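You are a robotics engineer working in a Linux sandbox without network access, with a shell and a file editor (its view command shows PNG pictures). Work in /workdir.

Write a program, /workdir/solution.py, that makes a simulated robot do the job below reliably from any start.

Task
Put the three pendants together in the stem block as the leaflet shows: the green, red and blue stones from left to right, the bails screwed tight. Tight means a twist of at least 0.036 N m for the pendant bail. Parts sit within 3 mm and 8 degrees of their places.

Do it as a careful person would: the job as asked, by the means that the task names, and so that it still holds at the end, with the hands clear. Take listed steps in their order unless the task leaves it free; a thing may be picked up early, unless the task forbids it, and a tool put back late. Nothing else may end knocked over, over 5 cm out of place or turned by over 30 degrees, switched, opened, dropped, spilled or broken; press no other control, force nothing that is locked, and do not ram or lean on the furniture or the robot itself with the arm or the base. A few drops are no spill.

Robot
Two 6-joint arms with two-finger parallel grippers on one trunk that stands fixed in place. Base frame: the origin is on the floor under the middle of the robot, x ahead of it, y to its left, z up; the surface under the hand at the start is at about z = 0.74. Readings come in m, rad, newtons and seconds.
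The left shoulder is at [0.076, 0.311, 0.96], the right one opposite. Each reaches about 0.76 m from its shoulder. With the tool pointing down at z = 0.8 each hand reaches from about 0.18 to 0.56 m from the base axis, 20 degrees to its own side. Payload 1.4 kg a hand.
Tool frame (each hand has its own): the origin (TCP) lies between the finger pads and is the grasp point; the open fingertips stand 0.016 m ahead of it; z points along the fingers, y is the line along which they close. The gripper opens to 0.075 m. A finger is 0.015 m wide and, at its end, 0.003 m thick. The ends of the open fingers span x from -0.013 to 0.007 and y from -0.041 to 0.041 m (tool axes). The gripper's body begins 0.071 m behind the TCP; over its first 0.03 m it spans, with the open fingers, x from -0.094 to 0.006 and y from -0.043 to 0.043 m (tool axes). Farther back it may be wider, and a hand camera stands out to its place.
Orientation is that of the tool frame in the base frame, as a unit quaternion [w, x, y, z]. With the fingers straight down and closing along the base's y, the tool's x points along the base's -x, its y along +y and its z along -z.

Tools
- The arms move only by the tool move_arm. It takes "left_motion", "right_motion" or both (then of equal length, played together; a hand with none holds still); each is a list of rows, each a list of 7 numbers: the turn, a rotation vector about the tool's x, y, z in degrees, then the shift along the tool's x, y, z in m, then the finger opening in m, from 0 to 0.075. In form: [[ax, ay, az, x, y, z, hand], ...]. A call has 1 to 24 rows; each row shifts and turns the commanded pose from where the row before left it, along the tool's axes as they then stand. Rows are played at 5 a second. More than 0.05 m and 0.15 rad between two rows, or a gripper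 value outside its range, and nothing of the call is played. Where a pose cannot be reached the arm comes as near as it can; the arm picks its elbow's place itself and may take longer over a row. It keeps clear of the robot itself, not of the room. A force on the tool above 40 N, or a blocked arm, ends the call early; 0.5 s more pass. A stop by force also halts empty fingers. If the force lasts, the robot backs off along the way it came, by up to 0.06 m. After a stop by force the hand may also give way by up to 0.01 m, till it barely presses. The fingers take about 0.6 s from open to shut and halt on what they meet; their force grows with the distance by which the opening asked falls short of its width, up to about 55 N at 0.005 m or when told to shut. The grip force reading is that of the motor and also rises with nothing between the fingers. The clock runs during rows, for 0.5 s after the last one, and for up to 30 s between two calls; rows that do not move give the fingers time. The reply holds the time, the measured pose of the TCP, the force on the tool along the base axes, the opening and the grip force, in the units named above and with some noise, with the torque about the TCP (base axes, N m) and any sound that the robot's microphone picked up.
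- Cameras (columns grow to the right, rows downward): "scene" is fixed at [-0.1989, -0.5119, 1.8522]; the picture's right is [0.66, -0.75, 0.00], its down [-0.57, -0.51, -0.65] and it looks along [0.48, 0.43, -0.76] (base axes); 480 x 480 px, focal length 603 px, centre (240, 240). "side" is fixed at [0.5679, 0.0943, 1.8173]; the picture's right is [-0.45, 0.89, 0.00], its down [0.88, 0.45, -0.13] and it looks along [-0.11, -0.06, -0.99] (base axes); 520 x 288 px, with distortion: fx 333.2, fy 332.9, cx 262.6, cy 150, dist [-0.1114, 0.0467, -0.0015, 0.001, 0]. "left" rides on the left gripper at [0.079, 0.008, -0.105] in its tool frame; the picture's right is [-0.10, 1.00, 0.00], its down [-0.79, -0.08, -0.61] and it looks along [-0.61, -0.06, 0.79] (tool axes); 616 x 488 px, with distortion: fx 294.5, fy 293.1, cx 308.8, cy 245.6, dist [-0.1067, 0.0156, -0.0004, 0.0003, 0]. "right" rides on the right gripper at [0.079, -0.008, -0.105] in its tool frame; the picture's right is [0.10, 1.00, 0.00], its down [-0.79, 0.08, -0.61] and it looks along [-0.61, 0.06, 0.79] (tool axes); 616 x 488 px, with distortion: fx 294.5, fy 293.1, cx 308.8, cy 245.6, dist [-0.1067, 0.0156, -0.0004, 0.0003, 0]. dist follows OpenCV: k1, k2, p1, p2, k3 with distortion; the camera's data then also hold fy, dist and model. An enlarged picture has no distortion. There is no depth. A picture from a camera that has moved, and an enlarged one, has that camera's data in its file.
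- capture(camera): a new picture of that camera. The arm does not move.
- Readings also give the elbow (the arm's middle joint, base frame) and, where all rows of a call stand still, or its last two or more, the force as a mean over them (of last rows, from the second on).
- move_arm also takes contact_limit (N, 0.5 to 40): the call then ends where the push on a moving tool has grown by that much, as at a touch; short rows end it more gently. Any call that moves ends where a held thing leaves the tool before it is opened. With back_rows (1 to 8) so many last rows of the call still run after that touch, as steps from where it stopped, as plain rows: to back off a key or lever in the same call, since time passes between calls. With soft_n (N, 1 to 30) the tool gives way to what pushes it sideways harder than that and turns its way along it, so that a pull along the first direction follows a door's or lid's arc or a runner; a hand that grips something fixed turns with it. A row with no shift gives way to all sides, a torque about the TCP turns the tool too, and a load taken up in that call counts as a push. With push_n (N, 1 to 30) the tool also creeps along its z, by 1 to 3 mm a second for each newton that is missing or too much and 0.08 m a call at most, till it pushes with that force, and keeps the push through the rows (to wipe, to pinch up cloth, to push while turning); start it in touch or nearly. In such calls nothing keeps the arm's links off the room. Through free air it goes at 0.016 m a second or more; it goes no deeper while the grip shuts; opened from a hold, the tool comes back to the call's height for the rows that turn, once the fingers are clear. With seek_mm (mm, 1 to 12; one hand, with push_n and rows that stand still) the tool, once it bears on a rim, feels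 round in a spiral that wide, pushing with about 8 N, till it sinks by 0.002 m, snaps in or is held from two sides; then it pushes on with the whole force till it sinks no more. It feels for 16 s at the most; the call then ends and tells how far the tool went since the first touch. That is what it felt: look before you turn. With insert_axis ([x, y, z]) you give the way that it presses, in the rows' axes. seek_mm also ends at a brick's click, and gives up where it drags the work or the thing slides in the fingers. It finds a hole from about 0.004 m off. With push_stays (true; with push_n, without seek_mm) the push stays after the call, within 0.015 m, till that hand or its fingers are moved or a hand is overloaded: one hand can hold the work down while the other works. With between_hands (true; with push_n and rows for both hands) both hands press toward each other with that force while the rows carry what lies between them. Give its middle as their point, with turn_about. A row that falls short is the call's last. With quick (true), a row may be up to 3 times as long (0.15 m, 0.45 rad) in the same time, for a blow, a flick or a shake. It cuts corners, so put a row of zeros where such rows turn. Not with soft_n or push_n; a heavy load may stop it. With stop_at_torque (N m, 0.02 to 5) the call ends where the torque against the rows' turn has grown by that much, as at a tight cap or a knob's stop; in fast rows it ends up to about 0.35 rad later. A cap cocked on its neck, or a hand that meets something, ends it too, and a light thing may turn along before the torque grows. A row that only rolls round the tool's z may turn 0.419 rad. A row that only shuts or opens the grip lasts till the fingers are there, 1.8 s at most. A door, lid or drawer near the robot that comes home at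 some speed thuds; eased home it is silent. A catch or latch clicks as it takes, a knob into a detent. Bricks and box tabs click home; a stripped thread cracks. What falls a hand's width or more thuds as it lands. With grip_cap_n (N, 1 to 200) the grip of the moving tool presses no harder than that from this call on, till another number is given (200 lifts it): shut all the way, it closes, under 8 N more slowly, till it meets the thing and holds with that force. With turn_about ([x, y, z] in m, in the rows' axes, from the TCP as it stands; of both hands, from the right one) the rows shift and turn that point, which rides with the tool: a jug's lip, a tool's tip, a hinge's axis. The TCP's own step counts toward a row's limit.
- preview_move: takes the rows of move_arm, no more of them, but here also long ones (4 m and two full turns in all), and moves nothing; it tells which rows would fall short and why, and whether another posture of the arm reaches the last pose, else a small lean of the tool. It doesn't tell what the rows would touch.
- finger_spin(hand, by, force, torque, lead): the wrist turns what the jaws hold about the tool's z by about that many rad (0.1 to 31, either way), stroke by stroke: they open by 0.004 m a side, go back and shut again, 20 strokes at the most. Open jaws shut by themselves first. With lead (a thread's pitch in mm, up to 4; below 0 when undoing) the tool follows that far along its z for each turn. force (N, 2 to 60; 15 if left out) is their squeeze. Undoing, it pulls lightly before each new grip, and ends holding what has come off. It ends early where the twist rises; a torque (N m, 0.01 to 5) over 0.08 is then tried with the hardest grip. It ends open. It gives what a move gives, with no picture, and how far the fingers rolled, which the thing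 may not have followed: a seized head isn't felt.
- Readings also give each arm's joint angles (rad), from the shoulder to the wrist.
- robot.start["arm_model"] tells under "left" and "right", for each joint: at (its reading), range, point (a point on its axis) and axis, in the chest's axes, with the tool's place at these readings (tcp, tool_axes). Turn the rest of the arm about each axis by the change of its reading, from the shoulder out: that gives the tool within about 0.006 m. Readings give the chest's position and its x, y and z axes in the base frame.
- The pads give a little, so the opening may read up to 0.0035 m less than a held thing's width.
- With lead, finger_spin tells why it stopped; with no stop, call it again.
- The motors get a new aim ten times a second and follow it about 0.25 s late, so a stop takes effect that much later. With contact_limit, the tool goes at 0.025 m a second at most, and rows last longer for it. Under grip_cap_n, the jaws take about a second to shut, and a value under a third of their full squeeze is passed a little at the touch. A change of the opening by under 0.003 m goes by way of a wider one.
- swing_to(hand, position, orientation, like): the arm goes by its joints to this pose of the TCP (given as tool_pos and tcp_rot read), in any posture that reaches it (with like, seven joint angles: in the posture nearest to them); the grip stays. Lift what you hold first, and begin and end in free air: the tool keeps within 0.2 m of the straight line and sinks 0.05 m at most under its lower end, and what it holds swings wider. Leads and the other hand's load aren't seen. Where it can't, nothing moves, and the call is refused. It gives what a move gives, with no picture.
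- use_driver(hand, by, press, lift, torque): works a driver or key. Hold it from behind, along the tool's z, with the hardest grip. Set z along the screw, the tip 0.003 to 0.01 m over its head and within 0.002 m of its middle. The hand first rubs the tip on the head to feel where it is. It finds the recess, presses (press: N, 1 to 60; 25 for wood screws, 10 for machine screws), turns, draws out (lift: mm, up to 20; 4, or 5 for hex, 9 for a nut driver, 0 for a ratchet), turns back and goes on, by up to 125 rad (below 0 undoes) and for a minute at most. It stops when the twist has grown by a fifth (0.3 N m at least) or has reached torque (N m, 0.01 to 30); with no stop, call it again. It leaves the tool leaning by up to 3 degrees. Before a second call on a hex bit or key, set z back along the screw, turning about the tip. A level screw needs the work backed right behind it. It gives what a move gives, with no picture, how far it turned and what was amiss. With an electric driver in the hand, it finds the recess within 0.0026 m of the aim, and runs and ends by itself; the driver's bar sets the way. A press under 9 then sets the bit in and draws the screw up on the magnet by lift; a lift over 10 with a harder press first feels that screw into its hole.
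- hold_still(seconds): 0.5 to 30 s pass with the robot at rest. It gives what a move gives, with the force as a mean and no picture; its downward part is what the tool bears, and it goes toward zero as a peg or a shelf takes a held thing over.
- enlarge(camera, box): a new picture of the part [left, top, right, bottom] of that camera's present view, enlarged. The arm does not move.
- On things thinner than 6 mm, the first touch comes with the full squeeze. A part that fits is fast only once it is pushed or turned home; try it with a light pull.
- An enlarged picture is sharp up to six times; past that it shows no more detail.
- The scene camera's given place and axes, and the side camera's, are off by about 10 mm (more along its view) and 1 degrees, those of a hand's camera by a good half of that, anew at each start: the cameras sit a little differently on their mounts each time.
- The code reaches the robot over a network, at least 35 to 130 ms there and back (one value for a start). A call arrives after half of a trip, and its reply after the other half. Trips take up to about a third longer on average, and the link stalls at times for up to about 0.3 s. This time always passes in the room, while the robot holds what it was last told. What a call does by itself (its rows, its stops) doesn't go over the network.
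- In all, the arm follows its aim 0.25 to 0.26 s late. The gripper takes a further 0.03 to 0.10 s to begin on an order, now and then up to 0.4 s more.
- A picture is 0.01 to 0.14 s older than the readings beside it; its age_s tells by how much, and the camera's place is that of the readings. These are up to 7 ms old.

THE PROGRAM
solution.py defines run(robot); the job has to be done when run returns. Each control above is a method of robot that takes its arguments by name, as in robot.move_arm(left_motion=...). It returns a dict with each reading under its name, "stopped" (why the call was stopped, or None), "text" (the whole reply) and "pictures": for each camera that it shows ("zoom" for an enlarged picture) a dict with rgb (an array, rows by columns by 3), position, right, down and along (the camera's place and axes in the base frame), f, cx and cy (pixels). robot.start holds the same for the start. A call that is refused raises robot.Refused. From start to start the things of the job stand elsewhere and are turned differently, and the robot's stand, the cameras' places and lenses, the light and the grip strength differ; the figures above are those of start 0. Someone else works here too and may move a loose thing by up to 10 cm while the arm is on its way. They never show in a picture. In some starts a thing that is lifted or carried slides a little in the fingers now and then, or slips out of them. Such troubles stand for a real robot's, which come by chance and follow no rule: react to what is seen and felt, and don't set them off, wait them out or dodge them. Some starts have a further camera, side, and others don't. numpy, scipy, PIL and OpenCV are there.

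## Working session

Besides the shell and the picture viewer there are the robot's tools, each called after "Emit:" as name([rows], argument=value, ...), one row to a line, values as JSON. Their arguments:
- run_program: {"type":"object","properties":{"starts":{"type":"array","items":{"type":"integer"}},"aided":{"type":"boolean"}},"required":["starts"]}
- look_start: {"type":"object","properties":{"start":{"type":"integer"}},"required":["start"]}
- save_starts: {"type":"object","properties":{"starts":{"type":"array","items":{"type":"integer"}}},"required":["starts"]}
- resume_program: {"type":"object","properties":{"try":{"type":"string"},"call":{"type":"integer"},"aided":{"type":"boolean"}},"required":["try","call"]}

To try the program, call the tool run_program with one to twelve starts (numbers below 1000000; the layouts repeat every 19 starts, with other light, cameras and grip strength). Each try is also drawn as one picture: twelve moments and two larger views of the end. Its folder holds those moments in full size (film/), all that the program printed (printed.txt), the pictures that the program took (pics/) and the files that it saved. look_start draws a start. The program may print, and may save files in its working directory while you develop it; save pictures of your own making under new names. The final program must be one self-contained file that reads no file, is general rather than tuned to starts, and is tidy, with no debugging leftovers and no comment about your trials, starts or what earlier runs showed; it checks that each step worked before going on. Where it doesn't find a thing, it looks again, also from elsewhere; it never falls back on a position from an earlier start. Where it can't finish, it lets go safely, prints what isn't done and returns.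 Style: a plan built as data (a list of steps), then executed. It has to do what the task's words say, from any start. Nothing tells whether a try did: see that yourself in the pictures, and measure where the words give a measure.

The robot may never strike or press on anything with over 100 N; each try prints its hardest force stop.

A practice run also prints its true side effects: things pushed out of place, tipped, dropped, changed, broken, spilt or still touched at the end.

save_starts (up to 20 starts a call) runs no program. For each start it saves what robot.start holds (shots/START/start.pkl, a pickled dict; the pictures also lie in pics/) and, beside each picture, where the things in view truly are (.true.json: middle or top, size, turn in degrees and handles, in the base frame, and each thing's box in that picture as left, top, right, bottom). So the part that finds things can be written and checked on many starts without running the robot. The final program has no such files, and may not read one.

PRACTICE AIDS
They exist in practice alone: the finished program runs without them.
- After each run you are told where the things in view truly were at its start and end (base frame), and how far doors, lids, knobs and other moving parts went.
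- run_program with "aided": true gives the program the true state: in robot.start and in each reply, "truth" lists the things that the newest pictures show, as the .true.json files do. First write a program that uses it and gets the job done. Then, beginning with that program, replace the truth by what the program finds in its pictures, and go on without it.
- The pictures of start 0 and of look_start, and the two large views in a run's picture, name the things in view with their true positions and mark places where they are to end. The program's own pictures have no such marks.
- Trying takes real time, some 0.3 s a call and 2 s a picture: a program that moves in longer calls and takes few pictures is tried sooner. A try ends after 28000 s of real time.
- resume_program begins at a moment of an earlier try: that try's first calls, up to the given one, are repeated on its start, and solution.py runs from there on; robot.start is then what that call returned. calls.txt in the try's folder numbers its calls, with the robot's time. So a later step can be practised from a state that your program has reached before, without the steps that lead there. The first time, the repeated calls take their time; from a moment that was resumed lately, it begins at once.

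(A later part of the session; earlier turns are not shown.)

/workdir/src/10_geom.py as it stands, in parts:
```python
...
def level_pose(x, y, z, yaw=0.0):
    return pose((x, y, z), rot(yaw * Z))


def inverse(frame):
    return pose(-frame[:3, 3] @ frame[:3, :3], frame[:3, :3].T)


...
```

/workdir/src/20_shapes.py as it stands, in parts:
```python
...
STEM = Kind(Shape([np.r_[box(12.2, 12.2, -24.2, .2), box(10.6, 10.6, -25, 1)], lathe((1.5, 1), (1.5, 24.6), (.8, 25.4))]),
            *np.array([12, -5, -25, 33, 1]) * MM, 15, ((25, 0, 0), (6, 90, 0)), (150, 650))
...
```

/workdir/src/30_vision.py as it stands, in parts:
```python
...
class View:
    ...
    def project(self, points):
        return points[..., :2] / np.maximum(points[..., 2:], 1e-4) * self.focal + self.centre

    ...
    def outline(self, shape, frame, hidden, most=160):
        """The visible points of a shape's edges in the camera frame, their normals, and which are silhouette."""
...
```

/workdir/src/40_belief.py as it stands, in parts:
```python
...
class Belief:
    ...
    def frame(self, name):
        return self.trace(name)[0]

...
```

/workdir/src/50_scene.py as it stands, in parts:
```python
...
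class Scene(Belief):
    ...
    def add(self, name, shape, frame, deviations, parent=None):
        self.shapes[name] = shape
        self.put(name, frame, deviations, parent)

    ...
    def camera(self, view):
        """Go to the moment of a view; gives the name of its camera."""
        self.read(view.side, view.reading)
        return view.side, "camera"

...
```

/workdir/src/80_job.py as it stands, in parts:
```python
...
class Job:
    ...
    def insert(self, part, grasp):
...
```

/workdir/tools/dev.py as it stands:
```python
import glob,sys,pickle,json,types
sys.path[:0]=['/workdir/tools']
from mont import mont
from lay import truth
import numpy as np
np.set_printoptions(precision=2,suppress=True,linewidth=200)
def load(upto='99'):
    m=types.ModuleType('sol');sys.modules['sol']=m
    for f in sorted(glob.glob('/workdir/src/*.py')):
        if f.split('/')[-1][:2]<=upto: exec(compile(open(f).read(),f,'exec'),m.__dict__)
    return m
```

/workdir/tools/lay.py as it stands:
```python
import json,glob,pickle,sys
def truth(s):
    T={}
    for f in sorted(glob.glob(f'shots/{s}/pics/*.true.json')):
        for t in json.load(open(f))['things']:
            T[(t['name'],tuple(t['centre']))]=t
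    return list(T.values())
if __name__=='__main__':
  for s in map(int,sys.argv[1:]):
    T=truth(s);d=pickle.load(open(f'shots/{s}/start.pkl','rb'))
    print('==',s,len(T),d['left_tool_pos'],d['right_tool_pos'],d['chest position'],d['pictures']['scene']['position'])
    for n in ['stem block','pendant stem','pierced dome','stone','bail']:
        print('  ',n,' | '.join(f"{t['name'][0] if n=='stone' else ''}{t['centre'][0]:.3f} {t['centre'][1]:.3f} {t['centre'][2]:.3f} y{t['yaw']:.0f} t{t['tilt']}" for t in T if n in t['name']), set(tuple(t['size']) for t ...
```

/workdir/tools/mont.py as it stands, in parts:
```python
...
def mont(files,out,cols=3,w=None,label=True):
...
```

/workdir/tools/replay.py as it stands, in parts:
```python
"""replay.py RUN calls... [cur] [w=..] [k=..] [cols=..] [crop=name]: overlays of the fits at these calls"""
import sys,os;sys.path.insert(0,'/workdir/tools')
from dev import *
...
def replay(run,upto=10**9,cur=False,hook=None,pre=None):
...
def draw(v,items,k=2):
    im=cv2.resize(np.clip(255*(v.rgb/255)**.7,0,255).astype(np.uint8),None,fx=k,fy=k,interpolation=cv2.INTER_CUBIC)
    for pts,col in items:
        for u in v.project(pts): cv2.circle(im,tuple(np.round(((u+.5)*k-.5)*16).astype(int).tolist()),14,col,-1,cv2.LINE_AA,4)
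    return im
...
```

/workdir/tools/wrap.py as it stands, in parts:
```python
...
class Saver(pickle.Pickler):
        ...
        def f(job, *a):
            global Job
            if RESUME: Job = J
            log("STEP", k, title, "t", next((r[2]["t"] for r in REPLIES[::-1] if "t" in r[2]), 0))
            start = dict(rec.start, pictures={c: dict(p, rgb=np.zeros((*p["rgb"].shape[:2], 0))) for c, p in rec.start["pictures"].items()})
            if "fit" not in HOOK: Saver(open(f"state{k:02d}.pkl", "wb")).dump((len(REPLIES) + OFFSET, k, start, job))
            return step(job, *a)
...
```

View /workdir/start0/pics/000_scene.png

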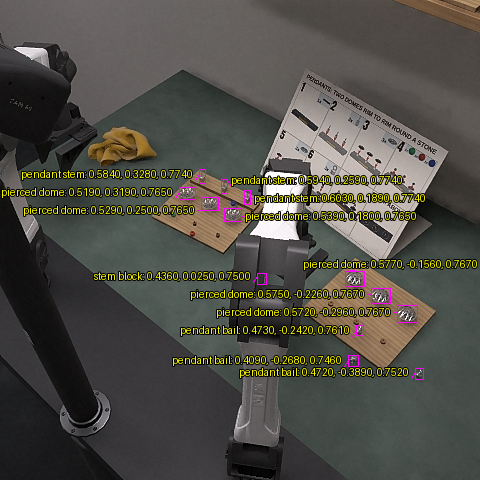

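```bash
cd /workdir && cat runs/013_start1/log.txt | cut -c1-170 | sed -n '95,260p'; ls runs/013_start1; ls tmp | head -80
```

```text
  58   glide l miss [-0.8 -0.4 -2.8] [ 0.1  0.2 -0.1] z 100.9 lead [-6 10 -8  7 -3 -5] F [-4.8, -0.4, -0.7]
  59   travel l [250. 420. 950.] tilt 0 miss [-0.3  2.   0.8] w 75.1
  60   travel r [ 509.7 -217.8  837. ] tilt 0 miss [ 0.1  1.6 -2.9] w 75.1
  61     fit right board: sup 1.00 sur 0.4 d [-0.  -0.3 -0.1] [-0.  0. -0.] 
  61     fit left bail: sup 0.94 sur 0.1 d [ 0.1  0.  -0.2] [ 0.  -0.1  0. ] 
  61 identify left bail [ 509.3 -217.9  750. ] True [ 502.8 -202.3  758.8] 0.4
  62   glide r miss [1.4 1.3 4.3] [ 0.2 -0.5 -0.1] z 93.7 lead [  4  14 -16  10   1   6] F [-4.5, -0.1, -0.5]
  63   travel r [ 455.  -232.2  837. ] tilt 0 miss [ 2.1 -1.1  3.7] w 75.1
  64     fit right board: sup 1.00 sur 1.5 d [-0.5 -0.  -0.3] [-0.  -0.  -0.1] 
  64     fit middle bail: sup 0.95 sur 0.3 d [ 0.2  0.1 -0.4] [-0.3  0.3  0. ] 
  64 identify middle bail [ 454.6 -232.3  750. ] True [ 450.1 -213.9  759.1] 1.0
  65   glide r miss [1.5 1.8 1.9] [ 0.1 -0.4  0.1] z 96.1 lead [ -2 -11 -11   5  -4   3] F [-1.1, -0.6, -0.8]
  66   travel r [ 504.6 -301.7  837. ] tilt 0 miss [ 0.7 -0.2 -2.2] w 75.1
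  67     fit right bail: sup 0.90 sur 1.1 d [-0.   0.2  0. ] [-2.6 -2.4  2.7] 
  67 identify right bail [ 504.2 -301.7  750. ] True [ 496.3 -287.7  753.5] 37.5
  67 STEP 2 bring the block near t 79.2
  68   glide r miss [2.6 1.7 5.4] [ 0.1 -0.8 -0. ] z 92.6 lead [ -3  13 -26  17  -3  -5] F [-4.7, 1.0, -0.6]
  69   travel r [530.9   7.3 800.6] tilt 30 miss [-1.1  1.7 -3.2] w 70.0
  70     fit left board: sup 0.95 sur 2.3 d [-2.5  0.8 -1.4] [-0.1  0.3  0.1] 
  70     fit block: sup 0.85 sur 1.8 d [ 0.1  0.  -0.4] [0.1 0.  0. ] 
  70    = block in None [532.6  10.8 740. ] axis [0. 0.] yaw -117.9
  71   glide r miss [ 0.5  1.8 -0.9] [0.  0.2 0.1] z 30.9 lead [ 4 23 -8  1  6  5] F [1.3, -0.5, 0.8]
  72   glide r miss [2.2 2.6 5.5] [ 0.4 -0.4  0.1] z 24.5 lead [  6  20 -23  14   6   5] F [-8.8, -5.6, 0.5]
  73   glide r miss [ 3.6 -2.1  4.1] [ 0.3 -0.4 -0.4] z 25.9 lead [  2  16 -29  18   6   5] F [-4.1, -2.4, 0.6]
  74   glide r miss [-0.4 -2.7 -3.2] [ 0.2  0.  -0.4] z 33.2 lead [ -5  16 -17   9   6   3] F [-4.8, -2.7, 0.5]
  75   glide r miss [-1.3 -0.6 -2.3] [ 0.  -0.2 -0.2] z 32.3 lead [ -4  20 -17  12   2   3] F [-2.9, -0.2, 0.2]
  76   glide r miss [-0.6 -0.  -0.4] [ 0.2 -0.5 -0.1] z 30.4 lead [ -4  19 -13  10   5   3] F [-0.7, -0.4, 1.4]
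  77     fit left board: sup 0.88 sur 1.1 d [ 0.2 -0.2 -0.1] [ 0.   0.1 -0.1] 
  77     fit block: sup 0.78 sur 2.0 d [-0.  -0.2 -0.3] [ 0.1  0.  -0. ] 
  77    = block in None [532.6  10.8 740. ] axis [0. 0.] yaw -117.9
  78   glide r miss [0.7 2.9 0.7] [ 0.3 -0.4 -0. ] z 9.3 lead [ -2  17   7 -14   5   3] F [-0.6, 0.8, 1.3]
  79   glide r miss [0.5 1.4 0.8] [ 0.  -0.2 -0.2] z 9.2 lead [ -4  17   5 -17  15   3] F [0.5, 0.3, 2.0]
  80   glide r miss [0.3 1.7 1.1] [-0.5 -0.4 -0.2] z 8.9 lead [ -2  17   2 -18  13   3] F [2.7, 1.1, 3.0]
  81   glide r miss [-2.8 -3.  -0.7] [-1.3  0.5 -0.5] z 10.7 lead [  2  17 -11   3   9   3] F [-5.4, -3.4, 0.9]
  82   glide r miss [0.3 1.  0.7] [-0.  -0.2 -0.3] z 9.3 lead [ 5 15 -9  2 -7  1] F [-2.8, -2.4, 0.8]
  83   glide r miss [-0.9  0.8  0.4] [-0.1 -0.1 -0.3] z 9.6 lead [  7  12  -5   0 -10   1] F [-4.8, -3.0, 1.0]
  84   grip r (0,) -> 55.1 55.5
  85   glide r miss [-12.    0.7  -0.6] [-1.   1.7  0.2] z 9.9 lead [ 13 -18  20  27  -3   5] F [9.3, 2.5, 1.6]
  86   glide r miss [-16.8   1.6  -1. ] [-0.8  2.6  1.1] z 10.4 lead [ 26 -23  15  91   8  -2] F [10.2, 1.7, -4.2]
  87   glide r miss [-10.4   5.3  -0.3] [0.4 1.7 1.9] z 9.6 lead [ 36 -24  12 119  37   8] F [8.9, 0.8, -4.6]
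  88   glide r miss [-2.3  3.5 -0.6] [1.2 0.3 0.6] z 9.9 lead [ 36 -21  11 117  61   9] F [10.4, 1.8, -4.0]
  89   glide r miss [-11.3   0.5  -1.8] [-0.2  2.7 -0. ] z 11.2 lead [ 42 -21   7  35  79 -19] F [11.8, 1.5, -3.1]
  90   glide r miss [-6.  -4.1 -1.1] [-0.7  1.6  0.4] z 10.4 lead [ 39 -25  11  65  88 -14] F [9.6, 0.5, -4.2]
  91   glide r miss [-0.6 -5.6  0.1] [-0.9  0.4 -0.1] z 9.3 lead [ 35 -28  10  86  80  -6] F [11.2, 2.6, -5.6]
  92   glide r miss [-0.9 -4.7 -0. ] [-0.5  0.2 -1.2] z 9.4 lead [ 28 -32  14  98  80 -15] F [9.5, 3.8, -6.7]
  93   glide r miss [-9.3 -2.9 -1.8] [-0.1  3.   0.9] z 11.1 lead [ 21 -32   6  44  32 -11] F [9.8, 3.2, -5.4]
  94   glide r miss [-8.1 -0.1 -0.7] [-0.4  1.4  1.2] z 10.1 lead [ 26 -35   8  72  48  -1] F [10.0, 3.2, -7.2]
  95   glide r miss [-2.6  1.  -0.2] [0.1 0.4 0.5] z 9.5 lead [ 29 -35   9  77  56   1] F [5.9, 0.7, -4.7]
  96   glide r miss [-1.8  0.9 -0.3] [ 0.5 -0.2 -0.6] z 9.6 lead [ 32 -35   9  79  58  -1] F [6.6, 2.3, -7.7]
  97   glide r miss [-5.2 -1.5 -1.2] [-0.5  1.5 -0.7] z 10.6 lead [ 30 -34   5  19  74 -18] F [7.3, 1.0, -5.1]
  98   glide r miss [-2.3 -2.9 -1.1] [-1.   0.5 -0. ] z 10.5 lead [ 29 -32   2  44  74 -14] F [7.8, 0.7, -7.6]
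  99   glide r miss [ 0.6 -3.8  0.1] [-0.6  0.1  0.3] z 9.3 lead [ 23 -34   6  59  74  16] F [5.7, 3.2, -6.5]
 100   glide r miss [ 4.7 -3.4 -0.4] [-0.5  0.1 -1.4] z 9.8 lead [ 12 -30  -2  69  66   5] F [5.8, 5.5, -9.2]
 101   glide r miss [ 0.1 -1.5 -0.6] [-0.2 -0.4  1. ] z 9.9 lead [ 12 -30  -1  74  63  26] F [3.5, 1.5, -7.1]
 102   glide r miss [-8.9 -2.6 -1.5] [-1.3  1.5 -0.2] z 10.8 lead [ 20 -32   8  26  68  12] F [9.3, 5.7, -9.9]
 104   grip r (0.07,) -> 70.0 0.0
 105   glide r miss [0.5 0.7 1.9] [-0.1  0.1  0.2] z 97.8 lead [ -3  -8 -18  17   3  -2] F [1.1, -0.3, -2.1]
 106     fit left board: sup 0.91 sur 1.2 d [-0.5  1.3  1. ] [ 0.1 -0.1  0.1] 
 106     fit block: sup 0.94 sur 0.4 d [-0.9 -0.6 -0.1] [ 0.  -0.  -0.1] 
 106    = block in None [325.  13. 740.] axis [0. 0.] yaw -95.3
 106 STEP 3 fit the left stem t 131.7
 108   travel r [ 250. -420.  950.] tilt 0 miss [ 1.6 -0.5  0.9] w 70.0
 109   travel l [589.3 342.4 821. ] tilt 15 miss [-0.5 -4.  -4.6] w 26.5
 110     fit left board: sup 1.00 sur 1.7 d [ 0.5 -1.1  0.4] [-0.  -0.1 -0.2] 
 110     fit left stem: sup 0.77 sur 1.8 d [ 0.6  0.4 -0.2] [ 0.2 -2.3 -0.5] 
 110    = left stem in left board [-70.3  65.5  34. ] axis [ 0.2 -2.3] yaw -0.5
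 111   glide l miss [ 0.8 -0.7 -0.4] [ 0.3 -0.1 -0.1] z 45.6 lead [ -5  13  15 -15  -6  -6] F [1.0, 0.3, 1.2]
 112   glide l miss [1.6 0.6 1.7] [ 0.3 -0.3  0. ] z 43.6 lead [ -5  11  13 -18  -6  -6] F [-1.9, 0.5, 0.1]
 113   glide l miss [0.1 2.2 4.4] [0.3 0.1 0.7] z 40.8 lead [ -3 -12   4  -6  -4  -8] F [0.7, 0.2, -0.3]
 114   glide l miss [0.7 0.6 4.5] [ 0.1 -0.   0.6] z 40.7 lead [  4 -23  12  -6  -6  -6] F [1.6, -0.9, -1.9]
 115   glide l miss [0.8 0.5 1.1] [0.2 0.1 0.6] z 44.2 lead [  4 -27  16 -11  -4  -6] F [5.5, -0.2, -1.1]
 116   glide l miss [ 0.4  0.3 -0.7] [0.1 0.4 0.6] z 46.0 lead [  5 -22   9  -8  -6  -6] F [4.6, -0.1, -0.7]
 117     fit left board: sup 1.00 sur 1.0 d [0.5 0.4 0.4] [ 0.  -0.1  0.1] 
 117     fit left stem: sup 0.77 sur 1.2 d [ 0.  -0.  -0.1] [-0.2 -0.  -0.2] 
 117    = left stem in left board [-70.3  65.5  33.9] axis [ 0.  -2.3] yaw -0.7
 118   glide l miss [ 1.7  0.1 -0.2] [ 0.3 -0.2  0.6] z 29.4 lead [ 4 18 -5 -1 -4 -6] F [1.2, 0.2, -0.3]
 119   glide l miss [-0.1 -0.1  2.2] [ 0.3 -0.1  0.6] z 27.0 lead [ 4 10 -1 -3 -4 -6] F [-6.9, -0.7, -0.3]
 120   glide l miss [0.7 0.  1.7] [ 0.3 -0.4  0.6] z 27.5 lead [  4  10 -15  11  -4  -6] F [-5.5, -0.4, -0.5]
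 121   glide l miss [ 0.1 -0.  -1.8] [ 0.3 -0.3  0.6] z 31.0 lead [  4  10 -10   4  -4  -6] F [-5.3, -0.5, 0.1]
 122   glide l miss [-1.8 -0.2 -2.7] [0.2 0.  0.6] z 31.8 lead [ 4 15 -9  6 -4 -6] F [-2.8, -1.3, 0.5]
 123   glide l miss [ 0.1 -1.4 -1. ] [ 0.4 -0.4  0.4] z 30.2 lead [ 2 16 -7  4 -3 -6] F [-2.1, -0.7, 0.3]
 124     fit left board: sup 1.00 sur 1.3 d [0.5 0.5 0.3] [ 0.  -0.1  0.1] 
 124     fit left stem: sup 0.82 sur 0.7 d [ 0.  0. -0.] [-0.  -0.  -0.2] 
 124    = left stem in left board [-70.3  65.5  33.9] axis [-0.  -2.3] yaw -0.9
 125   grip l (0, 15) -> 11.3 20.0
 126   glide l miss [1.6 0.4 3. ] [ 0.2 -0.6  0. ] z 65.7 lead [  2 -18   0  -3  -3  -6] F [-2.4, 0.1, -1.7]
 127     fit left board: sup 0.99 sur 1.2 d [ 0.5 -0.3  0.4] [-0.  -0.1 -0. ] 
 127     fit left stem: sup 0.89 sur 3.3 d [-0.7 -0.1 -1.4] [-0.8 -3.8 -0.7] 
 127    = left stem in ('left', 'tool') [ 1.3 -0.1  8.5] axis [-8.4  0.4] yaw -89.2
 128   glide l miss [ -3.6  -0.  -13.9] [-0.2  1.7 -0.1] z 112.2 lead [ 4  1  3  0 -6 -6] F [-7.0, -1.0, -2.0]
 129   travel l [331.7  82.8 821.6] tilt 8 miss [ 0.8 -0.5 -2.3] w 11.5
 130     fit left board: sup 0.62 sur 1.6 d [ 1.  -1.2  0.6] [-0.1 -0.1 -0. ] 
 130     fit block: sup 0.79 sur 2.9 d [-0.8 -0.5  0.8] [-0.1 -0.   0.2] 
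 130     fit left stem: sup 0.96 sur 2.6 d [-0.  0.  0.] [ 0.1  0.1 -0.8] 
 130    = left stem in ('left', 'tool') [ 1.3 -0.1  8.5] axis [-8.5  0.3] yaw -88.3
 131   glide l miss [-0.4 -0.1 -0.8] [ 0.1  0.1 -0.1] z 32.8 lead [ -5  16   6 -10   9   6] F [0.6, 0.6, 0.9]
 132   glide l miss [0.1 0.8 0. ] [ 0.2  0.1 -0.1] z 32.0 lead [-4 17  4 -7  9  4] F [0.1, 0.7, 1.6]
 133   glide l miss [0.7 0.3 1.3] [ 0.  -0.1 -0.1] z 30.7 lead [-4 13  9 -7 12  4] F [0.1, 1.0, 1.3]
 134   glide l miss [ 0.2 -0.2  1.2] [-0.1  0.1 -0.1] z 30.8 lead [ -4 -12  10  -7  12   4] F [2.5, -1.8, -1.0]
 135   glide l miss [ 0.5 -0.4 -0.3] [-0.   0.2 -0.1] z 32.3 lead [ -4 -10   7  -7  12   4] F [3.2, -2.8, -0.8]
 136   glide l miss [ 0.5 -0.5 -0.2] [-0.   0.2 -0.1] z 32.2 lead [ -4 -10  10 -12  12   4] F [2.3, -1.8, -0.8]
 137     fit left board: sup 0.54 sur 0.9 d [ 0.4 -0.7  0.1] [-0.1 -0.1 -0. ] REJ
 137     fit block: sup 0.59 sur 1.6 d [ 0.5 -0.8  0.1] [-0.1 -0.   0.1] 
 137     fit left stem: sup 0.96 sur 1.6 d [0. 0. 0.] [ 0.   0.1 -0.3] 
 137    = left stem in ('left', 'tool') [ 1.3 -0.1  8.5] axis [-8.6  0.3] yaw -88.0
 138   glide l miss [-0.2 -0.5 -2.1] [-0.2  0.4 -0.2] z 27.1 lead [ -2  18   4 -10   7   5] F [0.3, 0.0, 0.5]
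 139   glide l miss [0.4 0.  1.2] [-0.3  0.2 -0.2] z 23.8 lead [-3 15  4 -9  7  3] F [-0.2, 0.9, 0.1]
 140   glide l miss [ 0.2 -0.4  1.8] [-0.4  0.3 -0.2] z 23.2 lead [ -3 -13   7  -6   6   3] F [2.9, -1.4, -1.1]
 141   glide l miss [-0.8  0.2 -0.1] [-0.2  0.6 -0.3] z 25.1 lead [ -4 -13  10  -6   6   3] F [2.7, -2.8, -0.6]
 142   glide l miss [ 1.4 -0.3 -0.1] [-0.3  0.4 -0.1] z 25.1 lead [ -2 -11   7  -8   6   3] F [1.9, -1.6, -1.3]
 143   glide l miss [ 1.1  0.1 -0.1] [-0.2  0.5 -0.1] z 25.1 lead [ -2 -11   9 -12  10   3] F [1.4, -0.9, -1.2]
 144     fit left board: sup 0.65 sur 1.5 d [ 0.3 -0.2  0.3] [-0.1 -0.1  0.1] 
 144     fit block: sup 0.53 sur 1.4 d [-0.2  0.3 -0.3] [ 0.1  0.  -0.1] REJ
 144     fit left stem: sup 0.93 sur 1.0 d [-0.  0.  0.] [ 0.   0.  -0.2] 
 144    = left stem in ('left', 'tool') [ 1.4 -0.1  8.4] axis [-8.6  0.3] yaw -87.9
 145   glide l miss [ 1.7 -0.9  0.7] [-0.5  0.4  0.1] z 21.3 lead [ -2  10   4 -12   9   3] F [1.1, -0.3, 0.5]
 146   glide l miss [-2.   2.  -0.3] [-0.1  0.8  0.1] z 22.3 lead [ -2   7   0 -11  11   3] F [-2.5, 1.7, 0.5]
 147   glide l miss [-0.1 -0.3 -0.4] [-0.9  0.6  0.2] z 22.4 lead [0 9 0 4 6 3] F [-0.1, 2.3, -0.1]
 148   glide l miss [ 0.5 -1.9 -0.5] [-1.1  0.3 -0.2] z 22.5 lead [-2  9 -6 -5  6  4] F [-1.6, 1.5, 0.4]
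 149   glide l miss [-1.2 -0.4 -0.5] [-0.9  0.5 -0.3] z 22.5 lead [-2 10 -4 -7 -8  3] F [-1.2, 1.0, -0.1]
 150   glide l miss [0.3 0.2 0. ] [-0.9  0.4 -0.1] z 22.0 lead [  0  10   8  -8 -11   3] F [1.5, 0.3, 1.3]
 151     fit left board: sup 0.55 sur 1.4 d [ 0.4 -1.1 -0. ] [-0.1 -0.  -0.1] 
 151     fit block: sup 0.56 sur 1.9 d [-0.4 -0.1 -0.1] [ 0.1 -0.  -0. ] 
 151     fit left stem: sup 0.95 sur 0.8 d [-0.1  0.   0.1] [-0.  -0.  -0.1] 
 151    = left stem in ('left', 'tool') [ 1.4 -0.1  8.3] axis [-8.5  0.3] yaw -87.8
 152   glide l miss [ 0.7  0.1 -0.1] [-0.4  0.  -0.2] z 22.1 lead [-2 10  8 -8 -6  3] F [1.1, -1.0, 1.3]
 153   glide l miss [ 0.8 -0.4  0.1] [-0.5 -0.  -0.3] z 21.9 lead [ 3 10  7 -9 -6  3] F [-0.4, 0.1, 0.6]
 154   glide l miss [ 1.  -0.1  0.1] [-0.5  0.  -0.2] z 21.9 lead [  6  10   7 -12 -11   3] F [0.1, 0.7, 0.8]
 155   glide l miss [0.1 0.7 0.1] [ 0.  -0.1 -0.4] z 21.9 lead [  6  10   7 -11  -8   3] F [-0.4, -0.5, 1.7]
 156   glide l miss [-0.4 -0.4  0.4] [ 0.  -0.1 -0.6] z 21.6 lead [ 5 10  7 -9 -8  3] F [-1.6, 1.2, 0.8]
 157   glide l miss [-0.2 -0.6  1. ] [-0.  -0.2 -0.7] z 21.0 lead [  5 -11   9  -9 -11   1] F [1.9, -1.2, -0.1]
 158     fit left board: sup 0.65 sur 1.2 d [0.2 0.8 0.4] [ 0.  -0.1  0.1] 
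 158     fit block: sup 0.51 sur 1.2 d [ 0.1  0.1 -0. ] [-0.  0.  0.] REJ
 158     fit left stem: sup 0.97 sur 0.7 d [-0.  0.  0.] [ 0. -0. -0.] 
 158    = left stem in ('left', 'tool') [ 1.5 -0.   8.3] axis [-8.5  0.3] yaw -87.7
 159   glide l miss [ 0.7 -0.2  0.6] [-0.  -0.2 -0.6] z 21.4 lead [  5 -13  10 -11 -11   1] F [0.9, -1.5, -0.6]
 160   glide l miss [0.3 0.7 0.2] [ 0.3 -0.  -0.6] z 21.8 lead [  6 -11   5  -5  -9   1] F [2.6, -1.7, -1.5]
 161   glide l miss [1.4 0.8 0.2] [ 0.4 -0.3 -0.2] z 21.8 lead [  6 -12   5  -7  -5  -7] F [0.5, -1.5, -0.6]
 162   glide l miss [-0.6 -0.8  0.2] [ 0.4 -0.2 -0.4] z 21.8 lead [  4 -12   5  -8  -5 -11] F [0.3, -1.6, -0.9]
 163   glide l miss [-1.6 -0.3 -0.4] [ 0.6  0.1 -0.1] z 22.4 lead [  4 -11   5  -5 -11 -10] F [2.6, -1.7, -1.1]
 164   glide l miss [ 0.2  0.3 -0.1] [ 0.6 -0.2  0.4] z 22.1 lead [  6 -11   8  -5 -13  -6] F [2.4, -1.9, -0.9]
 165   glide l miss [ 0.5 -0.6 -3.6] [ 0.6 -0.3  0.3] z 19.6 lead [  5  21   4 -12 -11  -6] F [-0.2, 0.8, 4.0]
 166     fit left board: sup 0.61 sur 0.5 d [-0.  -0.4 -0.1] [-0.  0. -0.] 
 166     fit block: sup 0.56 sur 1.1 d [ 0.3 -0.1 -0.1] [-0.  -0.   0.1] 
 166     fit left stem: sup 0.98 sur 0.4 d [-0.  0.  0.] [-0. -0. -0.] 
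 166    = left stem in ('left', 'tool') [ 1.5 -0.   8.3] axis [-8.5  0.3] yaw -87.7
 167   glide l miss [-1.2  0.6 -8.5] [ 0.7 -0.1  0.3] z 17.5 lead [  5  44   8 -29 -12  -6] F [-3.6, 1.5, 7.9]
 168     fit left board: sup 0.57 sur 2.4 d [ 0.3 -0.9 -0.1] [-0.1 -0.  -0.1] 
 168     fit block: sup 0.66 sur 1.0 d [ 0.2 -0.   0.1] [-0.  0.  0.] 
 168     fit left stem: sup 0.86 sur 0.3 d [-0.  0.  0.] [-0.  0.  0.] 
 168    = left stem in ('left', 'tool') [ 1.5 -0.   8.2] axis [-8.5  0.3] yaw -87.7
 169   grip l (np.float64(0.02),) -> 20.5 0.0
 170   glide l miss [ 0.6 -0.3  0.7] [ 0.2 -0.5 -0.1] z 79.2 lead [  2 -12  -6   1  -7  -4] F [0.1, -0.6, -1.9]
 171     fit block: sup 0.58 sur 3.6 d [1.5 0.6 0.6] [ 0.  -0.2  0.2] 
 171     fit left stem: sup 0.48 sur 1.9 d [ 0.1  0.2 -0.3] [-1.9  2.9  1.1] REJ
 171    = left stem in block [-70.   0.  33.] axis [0. 0.] yaw -0.3
 171 STEP 6 fit the left lower dome t 216.7
 172   glide l miss [ 1.2  0.5 -1. ] [ 0.2 -0.   0.1] z 99.0 lead [  4  -9 -12   6  -5  -4] F [-0.7, -0.9, -2.4]
 173   travel l [523.2 342.2 820.4] tilt 25 miss [-0.7 -1.3 -4.8] w 54.5
 174     fit left board: sup 0.99 sur 0.6 d [-0.4  0.1 -0.3] [0.  0.1 0. ] 
 174     fit left lower dome: sup 0.89 sur 0.6 d [ 0.3  0.3 -0.1] [-0.1 -0.1 -0.3] 
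 174    = left lower dome in left board [-70.3   0.3  25.5] axis [-0.1 -0.1] yaw -0.3
 175   glide l miss [ 2.6 -0.9  1.7] [-0.3 -0.1 -0.2] z 43.6 lead [ 4 16  2 -7 -7 -8] F [0.1, -0.9, 1.7]
 176   glide l miss [ 0.8 -0.3  2.3] [-0.1 -0.   0. ] z 42.9 lead [ 4 11 -8 -7 -9 -6] F [-4.0, -1.0, 1.1]
 177   glide l miss [ 0.6  1.5 -0.5] [ 0.1 -0.5  0.3] z 45.8 lead [ 6 11 -4 -2 -8 -5] F [-4.4, -0.1, -0.8]
 178   glide l miss [ 0.6  0.8 -0.3] [ 0.1 -0.6  0.2] z 45.6 lead [  7  12  -3 -10  -8  -5] F [-3.7, -0.7, 0.3]
calls.txt
film
film.png
log.pkl
log.txt
pics
printed.txt
solution.py
state00.pkl
state01.pkl
state02.pkl
state03.pkl
state06.pkl
state09.pkl
cal.py
cal2.py
collect.py
f1.py
f2.py
f3.py
f4.py
fing.py
fing2.py
fric.py
k.py
m.png
m2.png
mounts.pkl
p2.py
p3.py
p4.py
p5.py
p6.py
parts.py
poses.pkl
poses.py
sfm.py
surv.py
tones.py
v.py
zc.py
```

```bash
cd /workdir && python tools/replay.py 013_start1 124 127 144 168 cols=2 w=900 k=2 2>&1 | tail -3; ls runs/013_start1/pics | head -70 | tr '\n' ' '
```

```text
000_left.json 000_left.png 000_right.json 000_right.png 000_scene.json 000_scene.png 000_side.json 000_side.png 007_zoom.json 007_zoom.png 009_zoom.json 009_zoom.png 011_zoom.json 011_zoom.png 014_zoom.json 014_zoom.png 016_zoom.json 016_zoom.png 018_zoom.json 018_zoom.png 020_zoom.json 020_zoom.png 022_zoom.json 022_zoom.png 025_zoom.json 025_zoom.png 027_zoom.json 027_zoom.png 029_zoom.json 029_zoom.png 033_zoom.json 033_zoom.png 035_zoom.json 035_zoom.png 037_zoom.json 037_zoom.png 040_zoom.json 040_zoom.png 042_zoom.json 042_zoom.png 044_zoom.json 044_zoom.png 046_zoom.json 046_zoom.png 048_zoom.json 048_zoom.png 051_zoom.json 051_zoom.png 053_zoom.json 053_zoom.png 055_zoom.json 055_zoom.png 059_zoom.json 059_zoom.png 063_zoom.json 063_zoom.png 066_zoom.json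 066_zoom.png 071_zoom.json 071_zoom.png 075_zoom.json 075_zoom.png 079_zoom.json 079_zoom.png 083_zoom.json 083_zoom.png 092_zoom.json 092_zoom.png 126_zoom.json 126_zoom.png 
```

View /workdir/tmp/m.png

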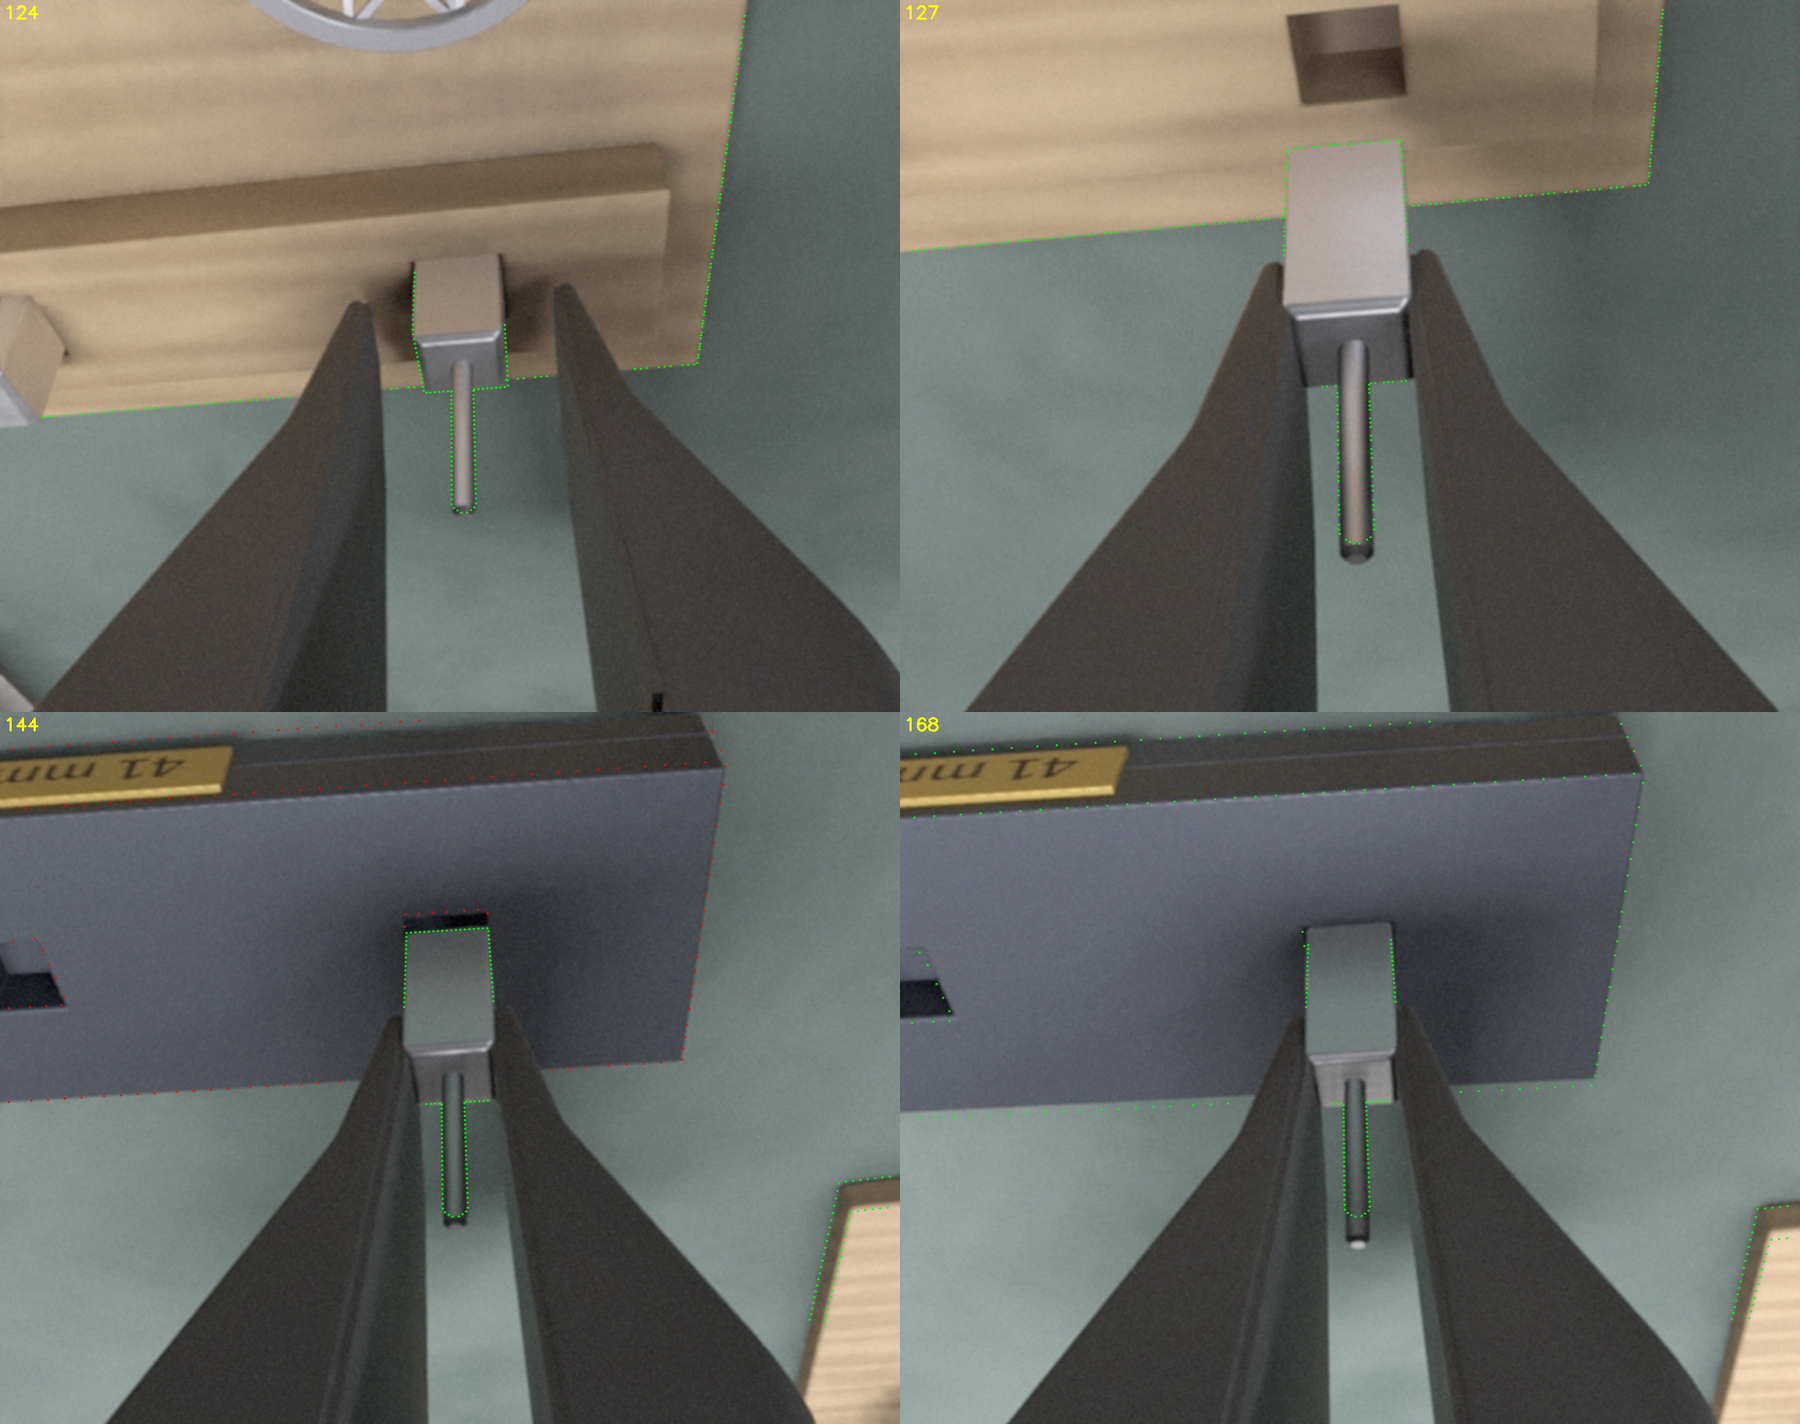

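```bash
cd /workdir && python - <<'E'
import sys;sys.path.insert(0,'tools')
from lay import truth
seen=set()
for t in truth(1):
    k=(t['name'],tuple(t['size']))
    if k not in seen: seen.add(k);print(t)
E
head -12 runs/013_start1/calls.txt; sed -n '104,110p' runs/013_start1/calls.txt | cut -c1-150; cat runs/013_start1/printed.txt | head
```

```text
{'name': 'stem block', 'centre': [0.535, 0.009, 0.75], 'size': [0.22, 0.055, 0.02], 'yaw': -118.0, 'tilt': 0, 'foot_top_z': [0.74, 0.76], 'box': [206, 137, 268, 174]}
{'name': 'pendant stem', 'centre': [0.595, 0.34, 0.774], 'size': [0.012, 0.012, 0.05], 'yaw': -90.0, 'tilt': 0, 'foot_top_z': [0.749, 0.799]}
{'name': 'pierced dome', 'centre': [0.53, 0.34, 0.765], 'size': [0.04, 0.04, 0.009], 'yaw': -90.0, 'tilt': 180, 'foot_top_z': [0.761, 0.77], 'box': [171, 222, 183, 234]}
{'name': 'green stone bead', 'centre': [0.591, 0.152, 0.746], 'size': [0.013, 0.013, 0.013], 'yaw': 122.0, 'tilt': 0, 'foot_top_z': [0.74, 0.753]}
{'name': 'red stone bead', 'centre': [0.481, 0.4, 0.746], 'size': [0.013, 0.013, 0.013], 'yaw': 105.0, 'tilt': 0, 'foot_top_z': [0.74, 0.753]}
{'name': 'blue stone bead', 'centre': [0.555, 0.388, 0.746], 'size': [0.013, 0.013, 0.013], 'yaw': -13.0, 'tilt': 0, 'foot_top_z': [0.74, 0.753]}
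{'name': 'pendant bail', 'centre': [0.506, -0.204, 0.761], 'size': [0.012, 0.012, 0.024], 'yaw': 8.0, 'tilt': 0, 'foot_top_z': [0.749, 0.773]}
1 0.8 s swing_to
2 2.8 s move_arm
3 3.6 s swing_to
4 6.2 s move_arm
5 7.4 s swing_to
6 7.4 s enlarge
7 8.6 s swing_to
8 8.7 s enlarge
9 10.0 s swing_to
10 10.0 s enlarge
11 11.4 s swing_to
12 11.4 s enlarge
104 129.5 s move_arm
105 131.7 s move_arm
106 131.8 s enlarge
107 139.9 s move_arm
108 142.8 s move_arm
109 147.2 s move_arm
110 147.3 s enlarge
Stopped, since no hand can take the green stone. Not done: fit the green stone; fit the left upper dome; fit the left bail; take the hands away
 230 TROUBLE no hand can take the green stone
```

```bash
cd /workdir && cat > tmp/s1.py <<'E'
import sys;sys.path.insert(0,'/workdir/tools')
from replay import *
import copy
S={}
def hook(m,n,sc,view,name,exp,f):
    if name=='left stem' and n in (110,117,124,127,130,144): S[n]=(view,exp,f.frame,sc.frame(sc.camera(view)),sc.frame('left board'))
m=replay('013_start1',145,False,hook)
ims=[]
for n in (110,117,124):
    v,exp,fr,cam,bd=S[n]
    F=m.inverse(cam)@bd@m.level_pose(-.070,.065,.034)
    pts=v.outline(m.STEM.shape,F,lambda p:np.zeros(len(p),bool),200)[0]
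    k=8
    im=draw(v,[(pts,(0,255,0))],k);c=(v.project(F[:3,3])*k).astype(int)
    ims.append(im[max(0,c[1]-800):c[1]+800,c[0]-400:c[0]+400])
for n in (127,130):
    v,exp,fr,cam,bd=S[n]
    k=4 if n==127 else 8
    im=draw(v,[],k);c=(v.project(fr[:3,3])*k).astype(int)
    ims.append(im[max(0,c[1]-800):c[1]+800,c[0]-400:c[0]+400])
mont(ims,'/workdir/tmp/m.png',5,380)
E
python tmp/s1.py
```

```text
(no output)
```

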